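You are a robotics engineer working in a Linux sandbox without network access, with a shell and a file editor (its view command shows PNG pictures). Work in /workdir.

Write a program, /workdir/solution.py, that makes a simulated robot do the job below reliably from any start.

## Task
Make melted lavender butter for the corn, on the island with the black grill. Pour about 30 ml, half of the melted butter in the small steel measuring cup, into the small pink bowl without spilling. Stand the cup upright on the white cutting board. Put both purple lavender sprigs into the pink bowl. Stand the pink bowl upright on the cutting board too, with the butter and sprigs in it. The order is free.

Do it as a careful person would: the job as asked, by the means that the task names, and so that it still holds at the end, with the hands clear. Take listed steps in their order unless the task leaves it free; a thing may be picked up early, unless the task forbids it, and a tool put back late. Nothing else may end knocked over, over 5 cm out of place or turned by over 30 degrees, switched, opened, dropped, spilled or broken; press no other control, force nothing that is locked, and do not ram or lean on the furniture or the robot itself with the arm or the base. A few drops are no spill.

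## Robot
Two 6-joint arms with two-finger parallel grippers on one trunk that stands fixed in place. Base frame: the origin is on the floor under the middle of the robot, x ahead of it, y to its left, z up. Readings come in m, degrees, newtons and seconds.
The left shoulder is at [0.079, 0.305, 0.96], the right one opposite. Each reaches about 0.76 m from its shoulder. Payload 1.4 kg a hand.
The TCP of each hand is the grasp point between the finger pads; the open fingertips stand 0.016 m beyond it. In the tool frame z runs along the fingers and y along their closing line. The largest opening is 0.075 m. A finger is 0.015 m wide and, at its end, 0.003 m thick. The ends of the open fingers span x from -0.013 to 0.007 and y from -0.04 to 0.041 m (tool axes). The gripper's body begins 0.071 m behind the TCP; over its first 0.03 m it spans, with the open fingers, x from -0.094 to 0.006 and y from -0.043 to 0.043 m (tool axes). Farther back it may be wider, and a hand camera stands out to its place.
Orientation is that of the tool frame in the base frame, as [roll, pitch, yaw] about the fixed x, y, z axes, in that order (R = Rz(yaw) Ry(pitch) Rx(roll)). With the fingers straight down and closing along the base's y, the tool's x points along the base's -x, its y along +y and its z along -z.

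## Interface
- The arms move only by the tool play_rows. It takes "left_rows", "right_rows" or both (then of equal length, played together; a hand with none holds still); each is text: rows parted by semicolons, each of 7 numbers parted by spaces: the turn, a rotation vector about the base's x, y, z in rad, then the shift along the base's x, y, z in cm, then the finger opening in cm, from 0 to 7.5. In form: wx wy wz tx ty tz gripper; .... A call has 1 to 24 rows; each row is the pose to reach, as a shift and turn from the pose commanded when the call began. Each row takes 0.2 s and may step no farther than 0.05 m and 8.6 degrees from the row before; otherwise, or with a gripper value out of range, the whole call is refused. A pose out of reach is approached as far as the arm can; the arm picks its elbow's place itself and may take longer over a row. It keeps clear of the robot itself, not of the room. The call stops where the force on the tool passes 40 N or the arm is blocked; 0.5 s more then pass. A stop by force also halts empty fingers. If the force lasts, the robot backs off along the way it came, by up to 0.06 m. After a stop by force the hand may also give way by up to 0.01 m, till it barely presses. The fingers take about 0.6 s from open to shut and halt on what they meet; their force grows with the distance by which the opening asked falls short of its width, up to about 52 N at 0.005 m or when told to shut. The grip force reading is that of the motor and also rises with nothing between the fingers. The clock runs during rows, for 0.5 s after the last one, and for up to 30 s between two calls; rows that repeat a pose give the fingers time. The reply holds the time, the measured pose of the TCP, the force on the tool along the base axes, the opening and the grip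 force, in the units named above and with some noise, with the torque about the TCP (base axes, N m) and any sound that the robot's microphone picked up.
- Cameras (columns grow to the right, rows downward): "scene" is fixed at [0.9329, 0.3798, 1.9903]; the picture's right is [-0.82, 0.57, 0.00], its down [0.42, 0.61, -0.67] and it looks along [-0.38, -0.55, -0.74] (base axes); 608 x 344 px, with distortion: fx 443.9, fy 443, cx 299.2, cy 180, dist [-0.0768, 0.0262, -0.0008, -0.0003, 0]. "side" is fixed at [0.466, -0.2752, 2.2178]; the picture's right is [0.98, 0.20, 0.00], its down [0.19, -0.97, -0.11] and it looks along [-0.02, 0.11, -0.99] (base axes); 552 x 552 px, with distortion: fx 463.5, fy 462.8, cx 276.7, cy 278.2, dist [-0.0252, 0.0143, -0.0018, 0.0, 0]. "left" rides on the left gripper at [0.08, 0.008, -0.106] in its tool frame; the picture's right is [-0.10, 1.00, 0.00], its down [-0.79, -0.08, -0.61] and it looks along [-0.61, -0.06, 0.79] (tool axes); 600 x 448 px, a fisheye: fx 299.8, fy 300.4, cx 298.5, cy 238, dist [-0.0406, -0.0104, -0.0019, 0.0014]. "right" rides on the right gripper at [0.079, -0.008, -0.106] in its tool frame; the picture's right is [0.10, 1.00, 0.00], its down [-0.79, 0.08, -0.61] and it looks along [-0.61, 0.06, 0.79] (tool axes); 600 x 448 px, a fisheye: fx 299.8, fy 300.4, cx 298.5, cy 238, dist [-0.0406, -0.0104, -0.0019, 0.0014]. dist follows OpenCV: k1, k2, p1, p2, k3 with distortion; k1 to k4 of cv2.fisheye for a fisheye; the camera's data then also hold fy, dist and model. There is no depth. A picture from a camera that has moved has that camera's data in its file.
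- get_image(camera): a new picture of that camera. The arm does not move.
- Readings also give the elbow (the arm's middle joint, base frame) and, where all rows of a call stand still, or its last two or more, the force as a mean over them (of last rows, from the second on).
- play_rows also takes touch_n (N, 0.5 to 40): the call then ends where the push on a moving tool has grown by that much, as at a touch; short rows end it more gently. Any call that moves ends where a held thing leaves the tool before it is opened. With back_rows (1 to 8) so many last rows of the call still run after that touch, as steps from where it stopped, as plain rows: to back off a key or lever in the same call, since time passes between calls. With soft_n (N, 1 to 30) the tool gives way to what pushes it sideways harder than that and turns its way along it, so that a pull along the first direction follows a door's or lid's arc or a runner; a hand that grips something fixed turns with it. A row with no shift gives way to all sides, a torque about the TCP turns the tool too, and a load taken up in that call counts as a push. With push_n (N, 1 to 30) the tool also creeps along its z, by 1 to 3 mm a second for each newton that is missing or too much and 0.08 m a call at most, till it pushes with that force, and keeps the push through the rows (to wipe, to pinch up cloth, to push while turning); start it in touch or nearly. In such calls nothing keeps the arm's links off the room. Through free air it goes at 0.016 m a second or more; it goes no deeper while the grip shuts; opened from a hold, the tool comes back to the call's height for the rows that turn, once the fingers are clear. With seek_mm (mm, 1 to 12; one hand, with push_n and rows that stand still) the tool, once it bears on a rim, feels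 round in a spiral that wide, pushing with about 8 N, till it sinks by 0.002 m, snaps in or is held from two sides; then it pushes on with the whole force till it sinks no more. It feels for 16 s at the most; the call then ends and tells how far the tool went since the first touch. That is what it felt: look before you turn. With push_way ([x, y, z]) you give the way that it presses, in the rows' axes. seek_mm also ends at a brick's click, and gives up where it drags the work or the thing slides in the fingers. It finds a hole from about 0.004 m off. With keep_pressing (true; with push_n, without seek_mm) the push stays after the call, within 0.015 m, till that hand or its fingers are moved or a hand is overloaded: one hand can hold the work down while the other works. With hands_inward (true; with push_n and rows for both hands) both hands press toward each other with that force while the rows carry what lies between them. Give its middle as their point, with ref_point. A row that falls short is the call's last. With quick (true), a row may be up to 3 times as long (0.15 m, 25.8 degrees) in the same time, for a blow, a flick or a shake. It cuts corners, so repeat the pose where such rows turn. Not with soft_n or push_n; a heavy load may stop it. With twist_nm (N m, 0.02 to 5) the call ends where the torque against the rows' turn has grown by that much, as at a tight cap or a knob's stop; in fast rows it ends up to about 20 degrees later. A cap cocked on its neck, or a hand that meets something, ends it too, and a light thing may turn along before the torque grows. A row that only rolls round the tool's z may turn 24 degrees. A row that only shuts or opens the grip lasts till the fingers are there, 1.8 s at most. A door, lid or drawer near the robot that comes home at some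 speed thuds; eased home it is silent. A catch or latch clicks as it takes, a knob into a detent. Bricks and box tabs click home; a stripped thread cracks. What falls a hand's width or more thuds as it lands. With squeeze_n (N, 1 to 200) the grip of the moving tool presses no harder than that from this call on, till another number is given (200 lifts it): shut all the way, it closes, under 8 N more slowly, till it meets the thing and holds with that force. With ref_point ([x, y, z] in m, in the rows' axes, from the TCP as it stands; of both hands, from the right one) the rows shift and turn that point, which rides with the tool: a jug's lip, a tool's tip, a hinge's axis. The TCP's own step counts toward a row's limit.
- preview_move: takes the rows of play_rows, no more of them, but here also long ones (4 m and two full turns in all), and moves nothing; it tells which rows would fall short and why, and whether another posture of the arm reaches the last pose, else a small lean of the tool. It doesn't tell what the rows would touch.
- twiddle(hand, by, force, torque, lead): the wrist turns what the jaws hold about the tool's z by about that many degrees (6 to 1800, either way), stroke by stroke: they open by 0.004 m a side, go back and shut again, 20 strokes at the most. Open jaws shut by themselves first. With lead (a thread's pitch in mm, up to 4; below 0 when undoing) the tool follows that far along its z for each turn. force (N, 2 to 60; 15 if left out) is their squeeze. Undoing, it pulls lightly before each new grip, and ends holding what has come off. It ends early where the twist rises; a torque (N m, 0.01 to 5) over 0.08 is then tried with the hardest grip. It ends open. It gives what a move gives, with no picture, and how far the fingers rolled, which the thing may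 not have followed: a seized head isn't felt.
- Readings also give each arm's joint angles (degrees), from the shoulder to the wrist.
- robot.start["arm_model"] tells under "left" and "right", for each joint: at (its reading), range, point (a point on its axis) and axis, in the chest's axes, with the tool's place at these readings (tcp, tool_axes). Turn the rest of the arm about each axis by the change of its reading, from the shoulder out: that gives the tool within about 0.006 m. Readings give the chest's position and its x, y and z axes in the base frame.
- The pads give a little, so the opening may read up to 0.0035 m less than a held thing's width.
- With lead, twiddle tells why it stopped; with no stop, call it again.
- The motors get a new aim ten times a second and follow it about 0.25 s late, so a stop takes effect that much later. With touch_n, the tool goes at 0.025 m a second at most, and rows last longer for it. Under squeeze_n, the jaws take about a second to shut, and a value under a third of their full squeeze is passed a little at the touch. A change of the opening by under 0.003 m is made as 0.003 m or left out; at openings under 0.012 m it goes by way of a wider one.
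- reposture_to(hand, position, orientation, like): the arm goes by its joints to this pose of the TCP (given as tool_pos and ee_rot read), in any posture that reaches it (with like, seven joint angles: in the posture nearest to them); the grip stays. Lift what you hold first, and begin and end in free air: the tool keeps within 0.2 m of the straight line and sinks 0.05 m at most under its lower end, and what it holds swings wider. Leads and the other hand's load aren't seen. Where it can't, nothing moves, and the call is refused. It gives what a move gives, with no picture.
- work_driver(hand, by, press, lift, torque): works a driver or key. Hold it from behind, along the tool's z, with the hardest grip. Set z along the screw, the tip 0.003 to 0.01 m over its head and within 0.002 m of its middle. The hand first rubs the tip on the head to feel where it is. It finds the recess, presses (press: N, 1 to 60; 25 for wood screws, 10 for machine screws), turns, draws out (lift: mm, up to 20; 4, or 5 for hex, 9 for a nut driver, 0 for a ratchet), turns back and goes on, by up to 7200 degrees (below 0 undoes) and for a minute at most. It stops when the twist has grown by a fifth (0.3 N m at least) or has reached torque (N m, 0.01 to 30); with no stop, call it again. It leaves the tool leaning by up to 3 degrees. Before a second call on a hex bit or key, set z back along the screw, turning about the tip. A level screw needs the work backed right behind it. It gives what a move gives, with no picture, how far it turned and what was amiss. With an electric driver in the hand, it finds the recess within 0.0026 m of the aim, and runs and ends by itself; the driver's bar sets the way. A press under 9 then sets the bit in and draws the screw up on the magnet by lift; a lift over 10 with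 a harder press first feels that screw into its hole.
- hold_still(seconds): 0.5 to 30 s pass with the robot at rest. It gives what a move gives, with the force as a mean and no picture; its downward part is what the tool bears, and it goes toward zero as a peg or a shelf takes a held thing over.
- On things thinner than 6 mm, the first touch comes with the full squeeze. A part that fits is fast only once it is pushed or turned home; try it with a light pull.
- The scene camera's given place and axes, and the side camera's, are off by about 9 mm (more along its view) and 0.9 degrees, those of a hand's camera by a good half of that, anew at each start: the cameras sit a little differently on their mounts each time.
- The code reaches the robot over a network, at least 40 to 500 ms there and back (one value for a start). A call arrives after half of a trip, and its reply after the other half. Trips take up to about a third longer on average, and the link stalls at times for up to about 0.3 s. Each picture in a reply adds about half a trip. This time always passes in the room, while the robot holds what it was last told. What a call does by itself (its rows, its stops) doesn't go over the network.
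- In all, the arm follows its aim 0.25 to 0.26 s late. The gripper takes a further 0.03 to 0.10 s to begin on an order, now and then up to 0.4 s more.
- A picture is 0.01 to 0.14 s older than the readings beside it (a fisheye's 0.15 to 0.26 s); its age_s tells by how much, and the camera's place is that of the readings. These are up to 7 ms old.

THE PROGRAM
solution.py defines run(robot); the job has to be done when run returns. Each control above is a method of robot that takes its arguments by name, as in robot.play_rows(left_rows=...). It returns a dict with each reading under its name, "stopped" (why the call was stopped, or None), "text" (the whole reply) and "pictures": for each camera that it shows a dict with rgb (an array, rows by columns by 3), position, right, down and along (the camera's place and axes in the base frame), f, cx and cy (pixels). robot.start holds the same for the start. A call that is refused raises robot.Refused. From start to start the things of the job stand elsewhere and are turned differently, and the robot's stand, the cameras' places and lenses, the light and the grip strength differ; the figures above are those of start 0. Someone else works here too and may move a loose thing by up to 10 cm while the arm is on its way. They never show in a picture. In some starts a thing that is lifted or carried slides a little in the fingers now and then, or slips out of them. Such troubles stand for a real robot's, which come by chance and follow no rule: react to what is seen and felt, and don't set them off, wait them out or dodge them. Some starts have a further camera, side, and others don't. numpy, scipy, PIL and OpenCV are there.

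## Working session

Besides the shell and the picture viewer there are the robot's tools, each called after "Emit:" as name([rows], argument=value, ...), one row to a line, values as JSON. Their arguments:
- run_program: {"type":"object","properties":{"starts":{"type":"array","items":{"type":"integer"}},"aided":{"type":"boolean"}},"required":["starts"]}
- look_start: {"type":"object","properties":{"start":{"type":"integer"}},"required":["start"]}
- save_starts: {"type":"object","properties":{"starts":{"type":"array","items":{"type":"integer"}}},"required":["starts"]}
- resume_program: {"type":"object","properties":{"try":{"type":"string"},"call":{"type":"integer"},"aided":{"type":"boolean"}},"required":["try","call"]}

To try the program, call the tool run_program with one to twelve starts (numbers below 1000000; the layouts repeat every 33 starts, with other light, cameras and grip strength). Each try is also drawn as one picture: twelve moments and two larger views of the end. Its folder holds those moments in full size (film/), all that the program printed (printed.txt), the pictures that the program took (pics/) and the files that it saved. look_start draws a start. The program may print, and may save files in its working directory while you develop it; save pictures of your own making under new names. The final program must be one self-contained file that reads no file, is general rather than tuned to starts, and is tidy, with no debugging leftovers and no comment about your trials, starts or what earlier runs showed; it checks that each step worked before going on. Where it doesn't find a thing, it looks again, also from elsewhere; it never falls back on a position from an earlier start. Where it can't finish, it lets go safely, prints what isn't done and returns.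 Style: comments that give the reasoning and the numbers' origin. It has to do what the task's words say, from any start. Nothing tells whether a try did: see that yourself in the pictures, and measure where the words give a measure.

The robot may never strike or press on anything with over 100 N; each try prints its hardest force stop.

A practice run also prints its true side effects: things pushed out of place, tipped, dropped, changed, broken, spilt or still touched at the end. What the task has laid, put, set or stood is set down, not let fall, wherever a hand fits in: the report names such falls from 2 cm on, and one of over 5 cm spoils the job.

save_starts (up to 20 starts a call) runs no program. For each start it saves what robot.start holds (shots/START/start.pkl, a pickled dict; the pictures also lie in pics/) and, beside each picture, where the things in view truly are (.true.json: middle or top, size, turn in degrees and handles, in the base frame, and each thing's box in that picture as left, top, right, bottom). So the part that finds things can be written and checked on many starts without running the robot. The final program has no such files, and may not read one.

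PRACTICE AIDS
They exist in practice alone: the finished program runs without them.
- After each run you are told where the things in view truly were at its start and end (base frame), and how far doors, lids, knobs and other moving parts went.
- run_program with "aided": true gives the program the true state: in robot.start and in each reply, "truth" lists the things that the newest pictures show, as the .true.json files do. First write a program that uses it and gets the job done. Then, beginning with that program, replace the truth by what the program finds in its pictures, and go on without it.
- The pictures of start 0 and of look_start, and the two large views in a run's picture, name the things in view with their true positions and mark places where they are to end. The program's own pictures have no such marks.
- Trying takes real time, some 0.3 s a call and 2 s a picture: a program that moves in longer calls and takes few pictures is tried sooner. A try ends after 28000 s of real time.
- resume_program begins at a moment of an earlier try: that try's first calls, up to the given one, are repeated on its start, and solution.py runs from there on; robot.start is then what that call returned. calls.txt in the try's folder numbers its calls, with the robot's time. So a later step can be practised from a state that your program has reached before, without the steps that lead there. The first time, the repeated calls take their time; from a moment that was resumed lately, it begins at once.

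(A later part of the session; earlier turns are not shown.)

Emit:
run_program(starts=[235,239,242,243,244,245,246,247,248,249,250,251])

```text
start 235: the program ran to its end; ended at 358 s after 210 calls; force stops 0; side effects: none; picture: runs/032_start235/film.png
truly, at the start (base frame, m): measuring cup middle [0.446, -0.481, 0.946], turned 92.0 degrees; small bowl middle [0.484, -0.292, 0.957], turned 90.0 degrees; cutting board top [0.716, -0.502, 0.924], turned 90.0 degrees; lavender sprig middle [0.326, -0.181, 0.924], turned -7.0 degrees; pink bowl top [0.484, -0.292, 0.927], turned 90.0 degrees; lavender sprig middle [0.34, -0.231, 0.924], turned -2.0 degrees; teaspoon middle [0.325, -0.433, 0.928], turned -83.0 degrees; electric grill cord middle [0.449, 0.434, 0.93]; corn cob middle [0.428, -0.002, 1.077], turned -90.0 degrees; electric grill plug middle [0.4, 0.633, 1.015], turned 0.0 degrees; corn cob middle [0.504, 0.026, 1.076], turned 90.0 degrees; chicken thigh middle [0.603, 0.118, 1.066]; grill plate middle [0.542, 0.028, 1.048], turned 90.0 degrees; tongs middle [0.647, 0.335, 0.935], turned -170.0 degrees; electric grill middle [0.542, 0.028, 0.98], turned 90.0 degrees; jar cap middle [0.525, -0.709, 1.032], turned 117.0 degrees
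truly, at the end (base frame, m): measuring cup middle [0.64, -0.53, 0.95], turned 132.0 degrees; small bowl middle [0.671, -0.354, 0.961], turned 41.0 degrees; cutting board top [0.716, -0.502, 0.924], turned 90.0 degrees; lavender sprig middle [0.678, -0.372, 0.967], turned 82.0 degrees; pink bowl top [0.671, -0.354, 0.931], turned 41.0 degrees; lavender sprig middle [0.667, -0.353, 0.962], turned -88.0 degrees; electric grill cord middle [0.449, 0.434, 0.93]; chicken thigh middle [0.652, -0.059, 1.065]; chicken drumstick middle [0.579, -0.054, 1.066]; cutting board middle [0.716, -0.502, 0.922], turned 89.0 degrees; corn cob middle [0.428, -0.002, 1.077], turned -90.0 degrees; electric grill plug middle [0.4, 0.633, 1.015], turned 0.0 degrees; corn cob middle [0.504, 0.026, 1.076], turned 90.0 degrees; grill plate middle [0.542, 0.028, 1.048], turned 90.0 degrees; chicken thigh middle [0.603, 0.118, 1.066]; chicken drumstick middle [0.659, 0.052, 1.066]

start 239: the program ran to its end; ended at 495 s after 254 calls; force stops 0; side effects: none; picture: runs/032_start239/film.png
truly, at the start (base frame, m): measuring cup middle [0.449, -0.372, 0.946], turned -51.0 degrees; small bowl middle [0.484, -0.192, 0.957], turned 90.0 degrees; cutting board top [0.716, -0.402, 0.924], turned 90.0 degrees; lavender sprig middle [0.346, -0.094, 0.924], turned -1.0 degrees; pink bowl top [0.484, -0.192, 0.927], turned 90.0 degrees; lavender sprig middle [0.347, -0.164, 0.924], turned -135.0 degrees; teaspoon middle [0.325, -0.333, 0.928], turned -83.0 degrees; electric grill cord middle [0.449, 0.534, 0.93]; corn cob middle [0.428, 0.098, 1.077], turned -90.0 degrees; jar cap middle [0.525, -0.609, 1.032], turned 117.0 degrees; lavender jar middle [0.525,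 -0.609, 0.976], turned 117.0 degrees; dish towel middle [0.449, -0.704, 0.938], its own corners [[0.524, -0.667, 0.934], [0.523, -0.738, 0.927], [0.542, -0.737, 0.939], [0.554, -0.69, 0.926]], 20% lying open; corn cob middle [0.504, 0.126, 1.076], turned 90.0 degrees; chicken thigh middle [0.603, 0.218, 1.066]; grill plate middle [0.542, 0.128, 1.048], turned 90.0 degrees; electric grill plug middle [0.4, 0.733, 1.015], turned 0.0 degrees
truly, at the end (base frame, m): measuring cup middle [0.682, -0.451, 0.95], turned -27.0 degrees; small bowl middle [0.655, -0.222, 0.961], turned 26.0 degrees; cutting board top [0.716, -0.402, 0.924], turned 90.0 degrees; lavender sprig middle [0.646, -0.224, 0.964], turned -66.0 degrees; pink bowl top [0.655, -0.222, 0.931], turned 26.0 degrees; lavender sprig middle [0.656, -0.222, 0.965], turned 112.0 degrees; chicken drumstick middle [0.579, 0.046, 1.066]; chicken thigh middle [0.652, 0.041, 1.065]; electric grill cord middle [0.449, 0.534, 0.93]; corn cob middle [0.504, 0.126, 1.076], turned 90.0 degrees; corn cob middle [0.428, 0.098, 1.077], turned -90.0 degrees; grill plate middle [0.542, 0.128, 1.048], turned 90.0 degrees; cutting board middle [0.716, -0.402, 0.922], turned 89.0 degrees; electric grill middle [0.542, 0.128, 0.98], turned 90.0 degrees; chicken drumstick middle [0.659, 0.152, 1.066]; teaspoon middle [0.325, -0.333, 0.928], turned -83.0 degrees

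start 242: the program ran to its end; ended at 513 s after 265 calls; force stops 0; side effects: none; picture: runs/032_start242/film.png
truly, at the start (base frame, m): measuring cup middle [0.474, -0.272, 0.946], turned -104.0 degrees; small bowl middle [0.482, -0.064, 0.957], turned -90.0 degrees; cutting board top [0.716, -0.302, 0.924], turned 90.0 degrees; lavender sprig middle [0.328, -0.052, 0.924], turned 55.0 degrees; pink bowl top [0.482, -0.064, 0.927], turned -90.0 degrees; lavender sprig middle [0.393, -0.162, 0.924], turned -91.0 degrees; dish towel middle [0.449, -0.604, 0.938], its own corners [[0.524, -0.567, 0.934], [0.523, -0.638, 0.927], [0.542, -0.637, 0.939], [0.554, -0.59, 0.926]], 20% lying open; teaspoon middle [0.325, -0.233, 0.928], turned -83.0 degrees; jar cap middle [0.525, -0.509, 1.032], turned 117.0 degrees; electric grill cord middle [0.449, 0.634, 0.93]; lavender jar middle [0.525, -0.509, 0.976], turned 117.0 degrees; corn cob middle [0.428, 0.198, 1.077], turned -90.0 degrees; corn cob middle [0.504, 0.226, 1.076], turned 90.0 degrees; grill plate middle [0.542, 0.228, 1.048], turned 90.0 degrees; chicken thigh middle [0.603, 0.318, 1.066]; electric grill plug middle [0.4, 0.833, 1.015], turned 0.0 degrees
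truly, at the end (base frame, m): measuring cup middle [0.642, -0.462, 0.95], turned -93.0 degrees; small bowl middle [0.666, -0.266, 0.961], turned -106.0 degrees; cutting board top [0.716, -0.302, 0.924], turned 90.0 degrees; lavender sprig middle [0.672, -0.272, 0.964], turned -54.0 degrees; pink bowl top [0.666, -0.266, 0.931], turned -106.0 degrees; lavender sprig middle [0.662, -0.266, 0.964], turned 93.0 degrees; cutting board middle [0.716, -0.302, 0.922], turned 89.0 degrees; electric grill cord middle [0.449, 0.634, 0.93]; jar cap middle [0.525, -0.509, 1.032], turned 117.0 degrees; corn cob middle [0.428, 0.198, 1.077], turned -90.0 degrees; teaspoon middle [0.325, -0.233, 0.928], turned -83.0 degrees; lavender jar middle [0.525, -0.509, 0.976], turned 117.0 degrees; chicken drumstick middle [0.579, 0.146, 1.066]; chicken thigh middle [0.652, 0.141, 1.065]; corn cob middle [0.504, 0.226, 1.076], turned 90.0 degrees; grill plate middle [0.542, 0.228, 1.048], turned 90.0 degrees
Could not pour the butter yet: a pose was out of the arm's reach.
Could not pour the butter yet: a way leads out of the arm's reach.
Could not put the sprigs into the bowl yet: a pose was out of the arm's reach.

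start 243: the program ran to its end; ended at 379 s after 220 calls; force stops 0; side effects: none; picture: runs/032_start243/film.png
truly, at the start (base frame, m): measuring cup middle [0.461, -0.462, 0.946], turned 33.0 degrees; small bowl middle [0.484, -0.292, 0.957], turned 90.0 degrees; cutting board top [0.716, -0.502, 0.924], turned 90.0 degrees; lavender sprig middle [0.326, -0.223, 0.924], turned 158.0 degrees; pink bowl top [0.484, -0.292, 0.927], turned 90.0 degrees; lavender sprig middle [0.344, -0.28, 0.924], turned -21.0 degrees; teaspoon middle [0.325, -0.433, 0.928], turned -83.0 degrees; electric grill cord middle [0.449, 0.434, 0.93]; corn cob middle [0.428, -0.002, 1.077], turned -90.0 degrees; electric grill plug middle [0.4, 0.633, 1.015], turned 0.0 degrees; corn cob middle [0.504, 0.026, 1.076], turned 90.0 degrees; chicken thigh middle [0.603, 0.118, 1.066]; grill plate middle [0.542, 0.028, 1.048], turned 90.0 degrees; tongs middle [0.647, 0.335, 0.935], turned -170.0 degrees; electric grill middle [0.542, 0.028, 0.98], turned 90.0 degrees; jar cap middle [0.525, -0.709, 1.032], turned 117.0 degrees
truly, at the end (base frame, m): measuring cup middle [0.671, -0.523, 0.95], turned 57.0 degrees; small bowl middle [0.649, -0.319, 0.961], turned 153.0 degrees; cutting board top [0.716, -0.502, 0.924], turned 90.0 degrees; lavender sprig middle [0.651, -0.32, 0.964], turned -114.0 degrees; pink bowl top [0.649, -0.319, 0.931], turned 153.0 degrees; lavender sprig middle [0.639, -0.324, 0.965], turned 69.0 degrees; chicken drumstick middle [0.579, -0.054, 1.066]; chicken thigh middle [0.652, -0.059, 1.065]; electric grill cord middle [0.449, 0.434, 0.93]; corn cob middle [0.504, 0.026, 1.076], turned 90.0 degrees; grill plate middle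 [0.542, 0.028, 1.048], turned 90.0 degrees; corn cob middle [0.428, -0.002, 1.077], turned -90.0 degrees; electric grill middle [0.542, 0.028, 0.98], turned 90.0 degrees; chicken drumstick middle [0.659, 0.052, 1.066]; electric grill plug middle [0.4, 0.633, 1.015], turned 0.0 degrees; teaspoon middle [0.325, -0.433, 0.928], turned -83.0 degrees

start 244: the program ran to its end; ended at 440 s after 209 calls; force stops 0; side effects: none; picture: runs/032_start244/film.png
truly, at the start (base frame, m): measuring cup middle [0.423, -0.491, 0.946], turned -85.0 degrees; small bowl middle [0.483, -0.215, 0.957], turned 87.0 degrees; cutting board top [0.716, -0.402, 0.924], turned 90.0 degrees; lavender sprig middle [0.361, -0.088, 0.924], turned 171.0 degrees; pink bowl top [0.483, -0.215, 0.927], turned 87.0 degrees; lavender sprig middle [0.382, -0.203, 0.924], turned 84.0 degrees; teaspoon middle [0.325, -0.333, 0.928], turned -83.0 degrees; electric grill cord middle [0.449, 0.534, 0.93]; corn cob middle [0.428, 0.098, 1.077], turned -90.0 degrees; jar cap middle [0.525, -0.609, 1.032], turned 117.0 degrees; lavender jar middle [0.525, -0.609, 0.976], turned 117.0 degrees; dish towel middle [0.449, -0.704, 0.938], its own corners [[0.524, -0.667, 0.934], [0.523, -0.738, 0.927], [0.542, -0.737, 0.939], [0.554, -0.69, 0.926]], 20% lying open; corn cob middle [0.504, 0.126, 1.076], turned 90.0 degrees; chicken thigh middle [0.603, 0.218, 1.066]; grill plate middle [0.542, 0.128, 1.048], turned 90.0 degrees; electric grill plug middle [0.4, 0.733, 1.015], turned 0.0 degrees
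truly, at the end (base frame, m): measuring cup middle [0.689, -0.235, 0.95], turned -19.0 degrees; small bowl middle [0.65, -0.375, 0.961], turned 82.0 degrees; cutting board top [0.716, -0.402, 0.924], turned 90.0 degrees; lavender sprig middle [0.645, -0.373, 0.962], turned -113.0 degrees; pink bowl top [0.65, -0.375, 0.931], turned 82.0 degrees; lavender sprig middle [0.66, -0.388, 0.967], turned 101.0 degrees; cutting board middle [0.716, -0.402, 0.922], turned 89.0 degrees; electric grill cord middle [0.449, 0.534, 0.93]; jar cap middle [0.525, -0.609, 1.032], turned 117.0 degrees; corn cob middle [0.428, 0.098, 1.077], turned -90.0 degrees; lavender jar middle [0.525, -0.609, 0.976], turned 117.0 degrees; corn cob middle [0.504, 0.126, 1.076], turned 90.0 degrees; chicken thigh middle [0.603, 0.218, 1.066]; grill plate middle [0.542, 0.128, 1.048], turned 90.0 degrees; electric grill plug middle [0.4, 0.733, 1.015], turned 0.0 degrees; teaspoon middle [0.325, -0.333, 0.928], turned -83.0 degrees

start 245: the program ran to its end; ended at 379 s after 232 calls; force stops 0; side effects: spilled 6 ml or g; something was spilt; picture: runs/032_start245/film.png
truly, at the start (base frame, m): measuring cup middle [0.475, -0.422, 0.946], turned -122.0 degrees; small bowl middle [0.476, -0.157, 0.957], turned -90.0 degrees; cutting board top [0.716, -0.402, 0.924], turned 90.0 degrees; lavender sprig middle [0.327, -0.228, 0.924], turned 14.0 degrees; pink bowl top [0.476, -0.157, 0.927], turned -90.0 degrees; lavender sprig middle [0.331, -0.184, 0.924], turned 1.0 degrees; teaspoon middle [0.325, -0.333, 0.928], turned -83.0 degrees; electric grill cord middle [0.449, 0.534, 0.93]; corn cob middle [0.428, 0.098, 1.077], turned -90.0 degrees; jar cap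 middle [0.525, -0.609, 1.032], turned 117.0 degrees; lavender jar middle [0.525, -0.609, 0.976], turned 117.0 degrees; corn cob middle [0.504, 0.126, 1.076], turned 90.0 degrees; dish towel middle [0.449, -0.704, 0.938], its own corners [[0.524, -0.667, 0.934], [0.523, -0.738, 0.927], [0.542, -0.737, 0.939], [0.554, -0.69, 0.926]], 20% lying open; chicken thigh middle [0.603, 0.218, 1.066]; grill plate middle [0.542, 0.128, 1.048], turned 90.0 degrees; electric grill plug middle [0.4, 0.733, 1.015], turned 0.0 degrees
truly, at the end (base frame, m): measuring cup middle [0.626, -0.499, 0.95], turned -118.0 degrees; small bowl middle [0.675, -0.307, 0.961], turned -167.0 degrees; cutting board top [0.716, -0.402, 0.924], turned 90.0 degrees; lavender sprig middle [0.673, -0.307, 0.962], turned -106.0 degrees; pink bowl top [0.675, -0.307, 0.931], turned -167.0 degrees; lavender sprig middle [0.667, -0.313, 0.969], turned -2.0 degrees; electric grill cord middle [0.449, 0.534, 0.93]; cutting board middle [0.716, -0.402, 0.922], turned 89.0 degrees; chicken drumstick middle [0.579, 0.046, 1.066]; chicken thigh middle [0.652, 0.041, 1.065]; corn cob middle [0.428, 0.098, 1.077], turned -90.0 degrees; corn cob middle [0.504, 0.126, 1.076], turned 90.0 degrees; teaspoon middle [0.325, -0.333, 0.928], turned -83.0 degrees; chicken thigh middle [0.603, 0.218, 1.066]; grill plate middle [0.542, 0.128, 1.048], turned 90.0 degrees; electric grill plug middle [0.4, 0.733, 1.015], turned 0.0 degrees
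Could not pour the butter yet: the arm was stopped: stopped in row 5 (right hand): the held thing left the tool; the commanded pose is now the measured one.

start 246: the program ran to its end; ended at 409 s after 227 calls; force stops 0; side effects: none; picture: runs/032_start246/film.png
truly, at the start (base frame, m): measuring cup middle [0.421, -0.478, 0.946], turned 87.0 degrees; small bowl middle [0.484, -0.292, 0.957], turned 90.0 degrees; cutting board top [0.716, -0.502, 0.924], turned 90.0 degrees; lavender sprig middle [0.324, -0.209, 0.924], turned 17.0 degrees; pink bowl top [0.484, -0.292, 0.927], turned 90.0 degrees; lavender sprig middle [0.363, -0.26, 0.924], turned -180.0 degrees; teaspoon middle [0.325, -0.433, 0.928], turned -83.0 degrees; electric grill cord middle [0.449, 0.434, 0.93]; corn cob middle [0.428, -0.002, 1.077], turned -90.0 degrees; electric grill plug middle [0.4, 0.633, 1.015], turned 0.0 degrees; corn cob middle [0.504, 0.026, 1.076], turned 90.0 degrees; chicken thigh middle [0.603, 0.118, 1.066]; grill plate middle [0.542, 0.028, 1.048], turned 90.0 degrees; tongs middle [0.647, 0.335, 0.935], turned -170.0 degrees; electric grill middle [0.542, 0.028, 0.98], turned 90.0 degrees; jar cap middle [0.525, -0.709, 1.032], turned 117.0 degrees
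truly, at the end (base frame, m): measuring cup middle [0.621, -0.486, 0.95], turned 167.0 degrees; small bowl middle [0.657, -0.319, 0.961], turned 83.0 degrees; cutting board top [0.716, -0.502, 0.924], turned 90.0 degrees; lavender sprig middle [0.664, -0.322, 0.962], turned -44.0 degrees; pink bowl top [0.657, -0.319, 0.931], turned 83.0 degrees; lavender sprig middle [0.664, -0.314, 0.969], turned 157.0 degrees; electric grill cord middle [0.449, 0.434, 0.93]; chicken thigh middle [0.652, -0.059, 1.065]; cutting board middle [0.716, -0.502, 0.922], turned 89.0 degrees; chicken drumstick middle [0.579, -0.054, 1.066]; corn cob middle [0.428, -0.002, 1.077], turned -90.0 degrees; electric grill plug middle [0.4, 0.633, 1.015], turned 0.0 degrees; corn cob middle [0.504, 0.026, 1.076], turned 90.0 degrees; chicken thigh middle [0.603, 0.118, 1.066]; grill plate middle [0.542, 0.028, 1.048], turned 90.0 degrees; tongs middle [0.647, 0.335, 0.935], turned -170.0 degrees

start 247: the program ran to its end; ended at 397 s after 239 calls; force stops 0; side effects: none; picture: runs/032_start247/film.png
truly, at the start (base frame, m): measuring cup middle [0.467, -0.573, 0.946], turned 5.0 degrees; small bowl middle [0.484, -0.392, 0.957], turned 90.0 degrees; cutting board top [0.716, -0.602, 0.924], turned 90.0 degrees; lavender sprig middle [0.327, -0.305, 0.924], turned -180.0 degrees; pink bowl top [0.484, -0.392, 0.927], turned 90.0 degrees; lavender sprig middle [0.435, -0.283, 0.924], turned 179.0 degrees; teaspoon middle [0.325, -0.533, 0.928], turned -83.0 degrees; electric grill cord middle [0.449, 0.334, 0.93]; electric grill plug middle [0.4, 0.533, 1.015], turned 0.0 degrees; oil ramekin middle [0.55, 0.5, 0.943], turned 90.0 degrees; tongs middle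 [0.647, 0.235, 0.935], turned -170.0 degrees; corn cob middle [0.428, -0.102, 1.077], turned -90.0 degrees; chicken thigh middle [0.603, 0.018, 1.066]; corn cob middle [0.504, -0.074, 1.076], turned 90.0 degrees; grill plate middle [0.542, -0.072, 1.048], turned 90.0 degrees
truly, at the end (base frame, m): measuring cup middle [0.684, -0.557, 0.95], turned 26.0 degrees; small bowl middle [0.654, -0.423, 0.961], turned 15.0 degrees; cutting board top [0.716, -0.602, 0.924], turned 90.0 degrees; lavender sprig middle [0.66, -0.422, 0.965], turned 99.0 degrees; pink bowl top [0.654, -0.423, 0.931], turned 15.0 degrees; lavender sprig middle [0.66, -0.439, 0.964], turned 118.0 degrees; cutting board middle [0.716, -0.602, 0.922], turned 89.0 degrees; electric grill cord middle [0.449, 0.334, 0.93]; electric grill plug middle [0.4, 0.533, 1.015], turned 0.0 degrees; chicken thigh middle [0.652, -0.159, 1.065]; oil ramekin middle [0.55, 0.5, 0.943], turned 90.0 degrees; chicken drumstick middle [0.579, -0.154, 1.066]; jar cap middle [0.525, -0.809, 1.032], turned 117.0 degrees; teaspoon middle [0.325, -0.533, 0.928], turned -83.0 degrees; lavender jar middle [0.525, -0.809, 0.976], turned 117.0 degrees; tongs middle [0.647, 0.235, 0.935], turned -170.0 degrees

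start 248: the program ran to its end; ended at 376 s after 207 calls; force stops 0; side effects: none; picture: runs/032_start248/film.png
truly, at the start (base frame, m): measuring cup middle [0.459, -0.428, 0.946], turned 36.0 degrees; small bowl middle [0.484, -0.242, 0.957], turned 90.0 degrees; cutting board top [0.716, -0.452, 0.924], turned 90.0 degrees; lavender sprig middle [0.319, -0.183, 0.924], turned 43.0 degrees; pink bowl top [0.484, -0.242, 0.927], turned 90.0 degrees; lavender sprig middle [0.34, -0.254, 0.924], turned 180.0 degrees; teaspoon middle [0.325, -0.383, 0.928], turned -83.0 degrees; electric grill cord middle [0.449, 0.484, 0.93]; corn cob middle [0.428, 0.048, 1.077], turned -90.0 degrees; corn cob middle [0.504, 0.076, 1.076], turned 90.0 degrees; grill plate middle [0.542, 0.078, 1.048], turned 90.0 degrees; chicken thigh middle [0.603, 0.168, 1.066]; electric grill middle [0.542, 0.078, 0.98], turned 90.0 degrees; jar cap middle [0.525, -0.659, 1.032], turned 117.0 degrees; lavender jar middle [0.525, -0.659, 0.976], turned 117.0 degrees; tongs middle [0.647, 0.385, 0.935], turned -170.0 degrees
truly, at the end (base frame, m): measuring cup middle [0.697, -0.513, 0.95], turned -3.0 degrees; small bowl middle [0.654, -0.273, 0.961], turned 83.0 degrees; cutting board top [0.716, -0.452, 0.924], turned 90.0 degrees; lavender sprig middle [0.652, -0.275, 0.963], turned -34.0 degrees; pink bowl top [0.654, -0.273, 0.931], turned 83.0 degrees; lavender sprig middle [0.648, -0.285, 0.966], turned 146.0 degrees; chicken drumstick middle [0.579, -0.004, 1.066]; chicken thigh middle [0.652, -0.009, 1.065]; cutting board middle [0.716, -0.452, 0.922], turned 89.0 degrees; electric grill plug middle [0.4, 0.683, 1.015], turned 0.0 degrees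; corn cob middle [0.504, 0.076, 1.076], turned 90.0 degrees; grill plate middle [0.542, 0.078, 1.048], turned 90.0 degrees; chicken drumstick middle [0.659, 0.102, 1.066]; electric grill cord middle [0.449, 0.484, 0.93]; teaspoon middle [0.325, -0.383, 0.928], turned -83.0 degrees; electric grill middle [0.542, 0.078, 0.98], turned 90.0 degrees

start 249: the program ran to its end; ended at 621 s after 286 calls; force stops 0; side effects: lavender sprig was let fall 4 cm into its place; picture: runs/032_start249/film.png
truly, at the start (base frame, m): measuring cup middle [0.452, 0.533, 0.946], turned 85.0 degrees; small bowl middle [0.484, 0.708, 0.957], turned 90.0 degrees; cutting board top [0.716, 0.498, 0.924], turned 90.0 degrees; lavender sprig middle [0.341, 0.683, 0.924], turned 161.0 degrees; pink bowl top [0.484, 0.708, 0.927], turned 90.0 degrees; lavender sprig middle [0.347, 0.773, 0.924], turned 130.0 degrees; teaspoon middle [0.325, 0.567, 0.928], turned -83.0 degrees; jar cap middle [0.525, 0.291, 1.032], turned 117.0 degrees; lavender jar middle [0.525, 0.291, 0.976], turned 117.0 degrees; dish towel middle [0.449, 0.196, 0.938], its own corners [[0.524, 0.233, 0.934], [0.523, 0.162, 0.927], [0.542, 0.163, 0.939], [0.554, 0.21, 0.926]], 20% lying open
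truly, at the end (base frame, m): measuring cup middle [0.687, 0.598, 0.95], turned 16.0 degrees; small bowl middle [0.672, 0.444, 0.961], turned 85.0 degrees; cutting board top [0.716, 0.498, 0.924], turned 90.0 degrees; lavender sprig middle [0.65, 0.447, 0.966], turned 25.0 degrees; pink bowl top [0.672, 0.444, 0.931], turned 85.0 degrees; lavender sprig middle [0.689, 0.443, 0.962], turned 15.0 degrees; jar cap middle [0.525, 0.291, 1.032], turned 117.0 degrees; lavender jar middle [0.525, 0.291, 0.976], turned 117.0 degrees; cutting board middle [0.716, 0.498, 0.922], turned 89.0 degrees; large mug middle [0.626, 0.14, 0.982], turned -54.0 degrees; dish towel middle [0.449, 0.196, 0.938], its own corners [[0.524, 0.233, 0.934], [0.523, 0.162, 0.927], [0.542, 0.163, 0.939], [0.554, 0.21, 0.926]], 20% lying open; teaspoon middle [0.325, 0.567, 0.928], turned -83.0 degrees
truly, parts that move: left island drawer slides from 0 (shut) to 370 (open) mm: 0 at the start, 0 to 0 on the way, 0 at the end
Could not put the sprigs into the bowl yet: the arm was stopped: stopped in row 1 (left hand): the held thing left the tool; the commanded pose is now the measured one.

start 250: the program ran to its end; ended at 374 s after 210 calls; force stops 0; side effects: none; picture: runs/032_start250/film.png
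truly, at the start (base frame, m): measuring cup middle [0.454, -0.366, 0.946], turned 147.0 degrees; small bowl middle [0.486, -0.159, 0.957], turned -89.0 degrees; cutting board top [0.716, -0.402, 0.924], turned 90.0 degrees; lavender sprig middle [0.337, -0.095, 0.924], turned -8.0 degrees; pink bowl top [0.486, -0.159, 0.927], turned -89.0 degrees; lavender sprig middle [0.349, -0.189, 0.924], turned -41.0 degrees; teaspoon middle [0.325, -0.333, 0.928], turned -83.0 degrees; electric grill cord middle [0.449, 0.534, 0.93]; corn cob middle [0.428, 0.098, 1.077], turned -90.0 degrees; jar cap middle [0.525, -0.609, 1.032], turned 117.0 degrees; lavender jar middle [0.525, -0.609, 0.976], turned 117.0 degrees; dish towel middle [0.449, -0.704, 0.938], its own corners [[0.524, -0.667, 0.934], [0.523, -0.738, 0.927], [0.542, -0.737, 0.939], [0.554, -0.69, 0.926]], 20% lying open; corn cob middle [0.504, 0.126, 1.076], turned 90.0 degrees; chicken thigh middle [0.603, 0.218, 1.066]; grill plate middle [0.542, 0.128, 1.048], turned 90.0 degrees; electric grill plug middle [0.4, 0.733, 1.015], turned 0.0 degrees
truly, at the end (base frame, m): measuring cup middle [0.628, -0.258, 0.95], turned 157.0 degrees; small bowl middle [0.651, -0.435, 0.961], turned 176.0 degrees; cutting board top [0.716, -0.402, 0.924], turned 90.0 degrees; lavender sprig middle [0.644, -0.443, 0.963], turned -39.0 degrees; pink bowl top [0.651, -0.435, 0.931], turned 176.0 degrees; lavender sprig middle [0.638, -0.427, 0.966], turned 139.0 degrees; cutting board middle [0.716, -0.402, 0.922], turned 89.0 degrees; jar cap middle [0.525, -0.609, 1.032], turned 117.0 degrees; electric grill cord middle [0.449, 0.534, 0.93]; lavender jar middle [0.525, -0.609, 0.976], turned 117.0 degrees; corn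 cob middle [0.428, 0.098, 1.077], turned -90.0 degrees; corn cob middle [0.504, 0.126, 1.076], turned 90.0 degrees; large mug middle [0.626, -0.76, 0.982], turned -54.0 degrees; chicken thigh middle [0.603, 0.218, 1.066]; grill plate middle [0.542, 0.128, 1.048], turned 90.0 degrees; electric grill plug middle [0.4, 0.733, 1.015], turned 0.0 degrees

start 251: the program ran to its end; ended at 401 s after 237 calls; force stops 1, the hardest at 40 N; side effects: none; picture: runs/032_start251/film.png
truly, at the start (base frame, m): measuring cup middle [0.433, 0.499, 0.946], turned -79.0 degrees; small bowl middle [0.484, 0.708, 0.957], turned 90.0 degrees; cutting board top [0.716, 0.498, 0.924], turned 90.0 degrees; lavender sprig middle [0.356, 0.817, 0.924], turned -171.0 degrees; pink bowl top [0.484, 0.708, 0.927], turned 90.0 degrees; lavender sprig middle [0.342, 0.731, 0.924], turned -20.0 degrees; teaspoon middle [0.325, 0.567, 0.928], turned -83.0 degrees; jar cap middle [0.525, 0.291, 1.032], turned 117.0 degrees; lavender jar middle [0.525, 0.291, 0.976], turned 117.0 degrees; dish towel middle [0.449, 0.196, 0.938], its own corners [[0.524, 0.233, 0.934], [0.523, 0.162, 0.927], [0.542, 0.163, 0.939], [0.554, 0.21, 0.926]], 20% lying open
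truly, at the end (base frame, m): measuring cup middle [0.692, 0.298, 0.95], turned -97.0 degrees; small bowl middle [0.657, 0.475, 0.961], turned 37.0 degrees; cutting board top [0.716, 0.498, 0.924], turned 90.0 degrees; lavender sprig middle [0.662, 0.474, 0.964], turned 165.0 degrees; pink bowl top [0.657, 0.475, 0.931], turned 37.0 degrees; lavender sprig middle [0.643, 0.471, 0.965], turned -28.0 degrees; cutting board middle [0.716, 0.498, 0.922], turned 89.0 degrees; jar cap middle [0.525, 0.291, 1.032], turned 117.0 degrees; lavender jar middle [0.525, 0.291, 0.976], turned 117.0 degrees; teaspoon middle [0.325, 0.567, 0.928], turned -83.0 degrees; dish towel middle [0.449, 0.196, 0.938], its own corners [[0.524, 0.233, 0.934], [0.523, 0.162, 0.927], [0.542, 0.163, 0.939], [0.554, 0.21, 0.926]], 20% lying open; large mug middle [0.626, 0.14, 0.982], turned -54.0 degrees; chicken drumstick middle [0.579, 0.946, 1.066]; chicken thigh middle [0.652, 0.941, 1.065]
truly, parts that move: left island drawer slides from 0 (shut) to 370 (open) mm: 0 at the start, 0 to 0 on the way, 0 at the end
Could not put the sprigs into the bowl yet: the arm was stopped: stopped in row 4 (left hand): the force on the tool passed its limit at 40 N (the readings are from after the stop); the commanded pose is now the measured one.
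```

```bash
cd /workdir; for s in 245 249 251; do echo "== $s"; grep -v -E "\] pool " runs/032_start$s/log.txt | cut -c1-190 | grep -B9 -A9 TROUBLE | head -50; done; echo == 242;  grep -v -E "\] pool " runs/032_start242/log.txt | cut -c1-900 | grep -B3 -A2 -E "TROUBLE"
```

```text
== 245
[34s cpu 14 v7] calib True [-0.0321 -0.3949  0.2094  1.2333  0.9401  1.011 ] [-0.0021 -0.0022  0.0014 -0.2639  0.099   0.2508] True 14
[66s cpu 36 v11] world [ 0.712  -0.4058 -1.    ] [0.53   0.1342 4.    ] [array([ 0.52  , -0.6138,  0.04  ,  1.05  ]), array([ 0.616 , -0.7578,  0.065 ,  1.05  ])] {'bowl': (array([ 0.4741, -
[66s cpu 36 v11] STEP pour
[93s cpu 37 v12] hover cup [-0.0018  0.0002  0.0024] 0.0
[96s cpu 37 v13] low look cup True [0. 0. 0.] 0.0
[96s cpu 37 v13] grasp -135.0 0.0118
[102s cpu 37 v13] at grasp [ 0.0008 -0.     -0.0007]
[103s cpu 37 v13] width 0.0052
[107s cpu 37 v13] lifted [-0.0041  0.0077  1.     -0.     -0.0009  0.0292] 0.0049
[110s cpu 38 v13] TROUBLE the arm was stopped: stopped in row 5 (right hand): the held thing left the tool; the commanded pose is now the measured one
[118s cpu 39 v15] STEP pour
[122s cpu 40 v16] hover cup [-0.0007 -0.0003  0.0008] 0.0
[126s cpu 40 v17] low look cup True [0. 0. 0.] 0.0
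[126s cpu 40 v17] grasp -135.0 0.0118
[129s cpu 40 v17] at grasp [-0.0005 -0.     -0.0002]
[130s cpu 40 v17] width 0.0052
[135s cpu 40 v17] lifted [ 0.0044 -0.0049  1.     -0.      0.0011  0.032 ] 0.0049
[136s cpu 40 v17] pour 0.0097 75 -60
[142s cpu 41 v18] aim [ 0.0029 -0.001  -0.0042]
== 249
[227s cpu 41 v23] stood [-0.0209 -0.0026  0.9998  0.002   0.0004  0.0068] 0.0057
[242s cpu 42 v25] poured 29.2496 32.3512
[242s cpu 42 v25] STEP move_sprig
[252s cpu 43 v26] hover sprig [-0.0009  0.0018  0.    ] 0.0 0.0206 along skew pitch lean [-5.  0. 40. -4.] None
[256s cpu 44 v27] low look sprig True [-0.0053  0.0023  0.    ] 0.0
[265s cpu 44 v27] pressed [ 0.0009 -0.0021  0.0053]
[270s cpu 44 v27] width 0.0051
[272s cpu 44 v27] tight 0.0049
[282s cpu 44 v28] hover bowl [ 0.0028 -0.001   0.0033] 0.0
[285s cpu 44 v28] TROUBLE the arm was stopped: stopped in row 1 (left hand): the held thing left the tool; the commanded pose is now the measured one
[289s cpu 44 v28] STEP move_sprig
[294s cpu 45 v29] hover sprig [ 0.0227 -0.0865  0.    ] 32.0 -0.36 along skew pitch lean [-5.  0. 40. -4.] None
[306s cpu 47 v30] hover sprig [0.0145 0.0045 0.    ] 0.0 0.0207 along skew pitch lean [ 7.  0.  9. 25.] [-0.0296  0.0634  0.    ]
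[310s cpu 48 v31] low look sprig True [-0.0162 -0.0011  0.    ] 0.0
[324s cpu 50 v32] hover sprig [0.006 0.002 0.   ] 0.0 0.0159 along skew pitch lean [ -7.   0.   9. -20.] [-0.0296  0.0634  0.    ]
[330s cpu 50 v33] low look sprig True [0.0003 0.0015 0.    ] 0.0
[339s cpu 50 v33] pressed [-0.0007  0.0002  0.0065]
[342s cpu 50 v33] raked [-0.0183  0.042   0.0038]
[349s cpu 52 v34] now at [-0.0099  0.0488  0.    ] 12.0
== 251
[186s cpu 43 v24] meter 54.2 54.1 pool 19.4721 poured 19.9605 e 1.338 [-0.0005 -0.0004 -0.0001] 0.0063
[191s cpu 43 v25] meter 56.7 57.1 pool 22.527 poured 24.3188 e 1.1204 [-0.0009 -0.0002  0.0008] 0.0061
[196s cpu 44 v26] meter 59.2 58.6 pool 32.9841 poured 29.1023 e 1.4288 [-0.0009 -0.0002  0.0007] 0.0061
[203s cpu 44 v26] place cup 0.0077 [0.6854 0.3457] 0.105
[219s cpu 44 v26] stood [-0.0032 -0.0313  0.9995  0.0021  0.0053  0.0068] 0.0056
[230s cpu 45 v28] poured 29.1023 45.4939
[230s cpu 45 v28] STEP move_sprig
[235s cpu 46 v29] hover sprig [-0.003  -0.0037  0.    ] 0.0 0.0086 along skew pitch lean [ 7.  0. 40. -8.] None
[238s cpu 47 v30] low look sprig True [-0.0056  0.0001  0.    ] 0.0
[242s cpu 47 v30] TROUBLE the arm was stopped: stopped in row 4 (left hand): the force on the tool passed its limit at 40 N (the readings are from after the stop); the commanded pose is now 
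[243s cpu 47 v30] STEP move_sprig
[247s cpu 47 v31] hover sprig [-0.0011 -0.0007  0.    ] 0.0 0.0128 along skew pitch lean [19.  0. 40. -8.] None
[251s cpu 48 v32] low look sprig False [-0.  0.  0.] 0.0
[255s cpu 48 v33] hover sprig [-0.0433  0.0346  0.    ] 4.0 0.0048 along skew pitch lean [19.  0. 40. -8.] None
[258s cpu 49 v34] hover sprig [ 0.0053 -0.0003  0.    ] 0.0 0.013 along skew pitch lean [19.  0. 40. -4.] None
[261s cpu 50 v35] low look sprig True [-0.0042 -0.0014  0.    ] 0.0
[271s cpu 50 v35] pressed [-0.0016 -0.0017  0.0062]
[275s cpu 50 v35] width 0.0063
[276s cpu 50 v35] tight 0.0063
== 242
right joints allow a turn about the tool's z of: [0.0, 0.0]
chest position: [-0.0001, 0.0002, 0.9599]
chest axes: [[1.0, 0.0, 0.0], [0.0, 1.0, 0.0], [0.0, 0.0, 1.0]] [ 20.9401  50.1808  18.7178  78.5749  59.0417 -65.3604] -0.0022 -0.0013 0.0074 0.0186 0.0668 0.0032 0.0000; -0.0089 -0.0051 0.0294 0.0722 0.2674 0.0129 0.0000; -0.0199 -0.0114 0.0653 0.1540 0.6038 0.0287 0.0000; -0.0352 -0.0199 0.1141 0.2522 1.0787 0.0500 0.0000; -0.0526 -0.0292 0.1675 0.3491 1.6075 0.0729 0.0000; -0.0710 -0.0387 0.2204 0.4694 2.0742 0.0956 0.0000; -0.0901 -0.0481 0.2732 0.5842 2.5374 0.1171 0.0000; -0.1098 -0.0575 0.3257 0.6883 3.0059 0.1371 0.0000; -0.1301 -0.0667 0.3780 0.7814 3.4794 0.1550 0.0000; -0.1510 -0.0758 0.4302 0.8635 3.9572 0.1706 0.0000; -0.1724 -0.0848 0.4821 0.9345 4.4387 0.1836 0.0000; -0.1944 -0.0936 0.5338 0.9935 4.9234 0.1931 0.0000; -0.2171 -0.1022 0.5853 1.0425 5.4107 0.2002 0.0000; -0.2401 -0.1107 0.6366 1.0779 5.8997 0.2021 0.0000; -0.2639 -0.1189 0.6876 1.1049 6.3905 0.2019 0.0000; 
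[139s cpu 38 v13] TROUBLE a pose was out of the arm's reach
[160s cpu 40 v13] stood [ 0.0093 -0.0141  0.9999  0.0003  0.      0.0016] 0.0049
[168s cpu 41 v14] STEP pour
--
[192s cpu 42 v16] lifted [-0.0052  0.0037  1.      0.     -0.0008  0.0304] 0.0031
[194s cpu 42 v16] pour 0.022 -120 -180
[200s cpu 43 v17] aim [0.0007 0.0009 0.0077]
[200s cpu 43 v17] TROUBLE a way leads out of the arm's reach
[215s cpu 44 v17] stood [ 0.0166 -0.0228  0.9996 -0.0025  0.0032  0.0175] 0.0026
[224s cpu 45 v18] STEP pour
--
right joints allow a turn about the tool's z of: [220.0, -20.0]
chest position: [-0.0001, 0.0002, 0.9599]
chest axes: [[1.0, 0.0, 0.0], [0.0, 1.0, 0.0], [0.0, 0.0, 1.0]] [ 32.6401  26.7808  70.9178  62.1749  82.1417 -96.5604] 0.0000 0.0000 0.0000 0.0000 0.0000 0.0000 1.6000; 0.0000 0.0000 0.0000 0.0000 0.0000 0.0000 1.6000; 0.0000 0.0000 0.0000 0.0000 0.0000 0.0000 1.6000
[438s cpu 59 v41] TROUBLE a pose was out of the arm's reach
[442s cpu 59 v41] STEP move_bowl
[452s cpu 59 v42] hover bowl [ 0.0019 -0.0024  0.0006] 0.0
```

```bash
cd /workdir; grep -v -E "\] pool " runs/032_start242/log.txt | cut -c1-330 | sed -n 3,130p | grep -v -E "^(t:|left_|chest|right_(ft|torque|elbow|gripper))" | head -110
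```

```text
[84s cpu 36 v11] STEP pour
[110s cpu 37 v12] hover cup [-0.0018 -0.0017  0.0007] 0.0
[113s cpu 38 v13] low look cup True [0. 0. 0.] 0.0
[113s cpu 38 v13] grasp -45.0 0.0118
[118s cpu 38 v13] at grasp [-0.0016  0.0005 -0.0009]
[119s cpu 38 v13] width 0.0051
[123s cpu 38 v13] lifted [-0.0006  0.0032  1.     -0.0004  0.0005  0.0293] 0.0049
[125s cpu 38 v13] pour 0.022 135 -180
[139s cpu 38 v13] REACH t: 139.1
right_tool_pos: [0.5564, -0.0632, 1.0619]
right_ee_rot: [-155.3, 36.2, -77.1]
right_width: 0.0049
right_joint angles: [21.0, 50.4, 0.0, 18.7, 77.2, 61.8, -65.0]
right hand out of reach, approached as far as the arm can: row 19 (row 19: the arm can't take that pose from this posture; short by 0.003 m and 1.0 degrees)
right joints allow a turn about the tool's z of: [0.0, 0.0]
[139s cpu 38 v13] TROUBLE a pose was out of the arm's reach
[160s cpu 40 v13] stood [ 0.0093 -0.0141  0.9999  0.0003  0.      0.0016] 0.0049
[168s cpu 41 v14] STEP pour
[176s cpu 42 v15] hover cup [ 0.0011 -0.0022 -0.0001] 1.978
[180s cpu 42 v16] low look cup True [0. 0. 0.] 0.0
[180s cpu 42 v16] grasp 60.0 0.0118
[187s cpu 42 v16] at grasp [-0.     -0.0005  0.001 ]
[188s cpu 42 v16] width 0.0053
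[192s cpu 42 v16] lifted [-0.0052  0.0037  1.      0.     -0.0008  0.0304] 0.0031
[194s cpu 42 v16] pour 0.022 -120 -180
[200s cpu 43 v17] aim [0.0007 0.0009 0.0077]
[200s cpu 43 v17] TROUBLE a way leads out of the arm's reach
[215s cpu 44 v17] stood [ 0.0166 -0.0228  0.9996 -0.0025  0.0032  0.0175] 0.0026
[224s cpu 45 v18] STEP pour
[231s cpu 46 v19] hover cup [-0.0021  0.0027  0.0021] 4.1296
[234s cpu 46 v20] low look cup True [0. 0. 0.] 0.0
[234s cpu 46 v20] grasp -45.0 0.0056
[239s cpu 47 v20] at grasp [0.0002 0.0002 0.0007]
[241s cpu 47 v20] width 0.0053
[245s cpu 47 v20] lifted [ 0.0078 -0.0088  0.9999 -0.0011  0.002   0.0328] 0.0053
[247s cpu 47 v20] pour 0.022 135 105
[256s cpu 47 v21] aim [-0.0027 -0.0001 -0.0038]
[265s cpu 48 v22] meter 41.7 41.6 pool 0.0 poured 0.545 e -0.5981 [-0.0006 -0.0007 -0.0001] 0.0053
[270s cpu 48 v23] meter 44.2 44.1 pool 0.0 poured 0.5669 e -1.259 [-0.0001 -0.0013  0.001 ] 0.0053
[276s cpu 48 v24] meter 46.7 46.9 pool 0.0 poured 0.6223 e -2.5322 [-0.0003 -0.0015  0.001 ] 0.0053
[282s cpu 48 v25] meter 49.2 48.8 pool 0.9992 poured 0.8826 e -4.1525 [-0.0004 -0.0005  0.0001] 0.0053
[287s cpu 49 v26] meter 51.7 51.8 pool 9.5107 poured 8.2116 e -1.6732 [-0.0005 -0.0008  0.0008] 0.0053
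[293s cpu 49 v27] meter 54.2 54.4 pool 17.1551 poured 14.8052 e -1.1966 [-0.001  -0.0007 -0.0001] 0.0053
[298s cpu 49 v28] meter 56.7 56.6 pool 22.7561 poured 20.5175 e -0.8727 [-0.0009 -0.0009  0.0007] 0.0051
[304s cpu 49 v29] meter 59.2 58.6 pool 24.9885 poured 25.1792 e -0.8997 [-0.0008 -0.0013  0.0007] 0.0051
[310s cpu 50 v30] meter 61.5 61.8 pool 29.0539 poured 28.9969 e -0.9015 [-0.001  -0.0013  0.0008] 0.0051
[316s cpu 50 v30] place cup 0.0146 [ 0.637  -0.4084] 0.075
[332s cpu 50 v30] stood [-0.0014 -0.0223  0.9998  0.0003  0.0021  0.0042] 0.0048
[343s cpu 51 v32] poured 28.9969 43.5019
[343s cpu 51 v32] STEP move_sprig
[349s cpu 53 v33] hover sprig [0.0014 0.005  0.    ] 0.0 0.0145 along skew pitch lean [ 7.  0. 10. -0.] None
[354s cpu 53 v34] low look sprig True [0.0021 0.0009 0.    ] 0.0
[360s cpu 53 v34] pressed [0.0008 0.0006 0.0038]
[365s cpu 53 v34] width 0.0065
[366s cpu 53 v34] tight 0.0061
[375s cpu 54 v35] hover bowl [ 0.0018 -0.0044  0.0004] 0.0
[378s cpu 54 v36] low look bowl True [0. 0. 0.] 0.0
[378s cpu 54 v36] release 0.018 0.0061
[390s cpu 55 v37] lines [0.9916 0.3379]
[390s cpu 55 v37] STEP move_sprig
[395s cpu 56 v38] hover sprig [ 0.0091 -0.0011  0.    ] 0.0 0.0209 along skew pitch lean [ -8.   0. -10.  -0.] None
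[400s cpu 58 v39] low look sprig True [0.0015 0.0002 0.    ] 0.0
[406s cpu 58 v39] pressed [0.0001 0.0014 0.0018]
[411s cpu 58 v39] width 0.0058
[412s cpu 58 v39] tight 0.0054
[426s cpu 59 v40] hover bowl [-0.0037  0.0031 -0.0005] 0.0
[430s cpu 59 v41] low look bowl True [0. 0. 0.] 0.0
[430s cpu 59 v41] release 0.018 0.0053
[438s cpu 59 v41] REACH t: 438.1
right_tool_pos: [0.4825, -0.0628, 0.9963]
right_ee_rot: [-158.2, 2.5, -49.6]
right_mean force: [2.12, 1.62, 1.43]
right_width: 0.0162
right_joint angles: [32.7, 27.0, 0.0, 70.9, 60.8, 84.9, -96.2]
right hand out of reach, approached as far as the arm can: row 1 (row 1: the arm can't take that pose from this posture; short by 0.0 m and 3.0 degrees)
right joints allow a turn about the tool's z of: [220.0, -20.0]
[438s cpu 59 v41] TROUBLE a pose was out of the arm's reach
[442s cpu 59 v41] STEP move_bowl
[452s cpu 59 v42] hover bowl [ 0.0019 -0.0024  0.0006] 0.0
[455s cpu 59 v43] low look bowl True [0. 0. 0.] 0.0
[455s cpu 60 v43] grasp -150.0 0.0148
[460s cpu 60 v43] at grasp [-0.0001  0.0004 -0.001 ]
[461s cpu 60 v43] width 0.007
[466s cpu 60 v43] lifted [ 0.0021  0.0057  1.      0.0006 -0.0002  0.0275] 0.007
[466s cpu 60 v43] place bowl 0.0205 [ 0.652  -0.2584] 0.09
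[481s cpu 60 v43] stood [-0.0293 -0.0121  0.9995  0.0027  0.0019 -0.0007] 0.007
[486s cpu 60 v44] STEP inspect
[513s cpu 64 v49] lines [0.9931 0.9664]
[513s cpu 64 v49] inspect [ 0.716  -0.2884 -1.    ] {'cup': (array([ 0.6382, -0.4132,  0.9263]), 0.074), 'bowl': (array([ 0.6615, -0.2555,  0.9259]), 0.095)}
```

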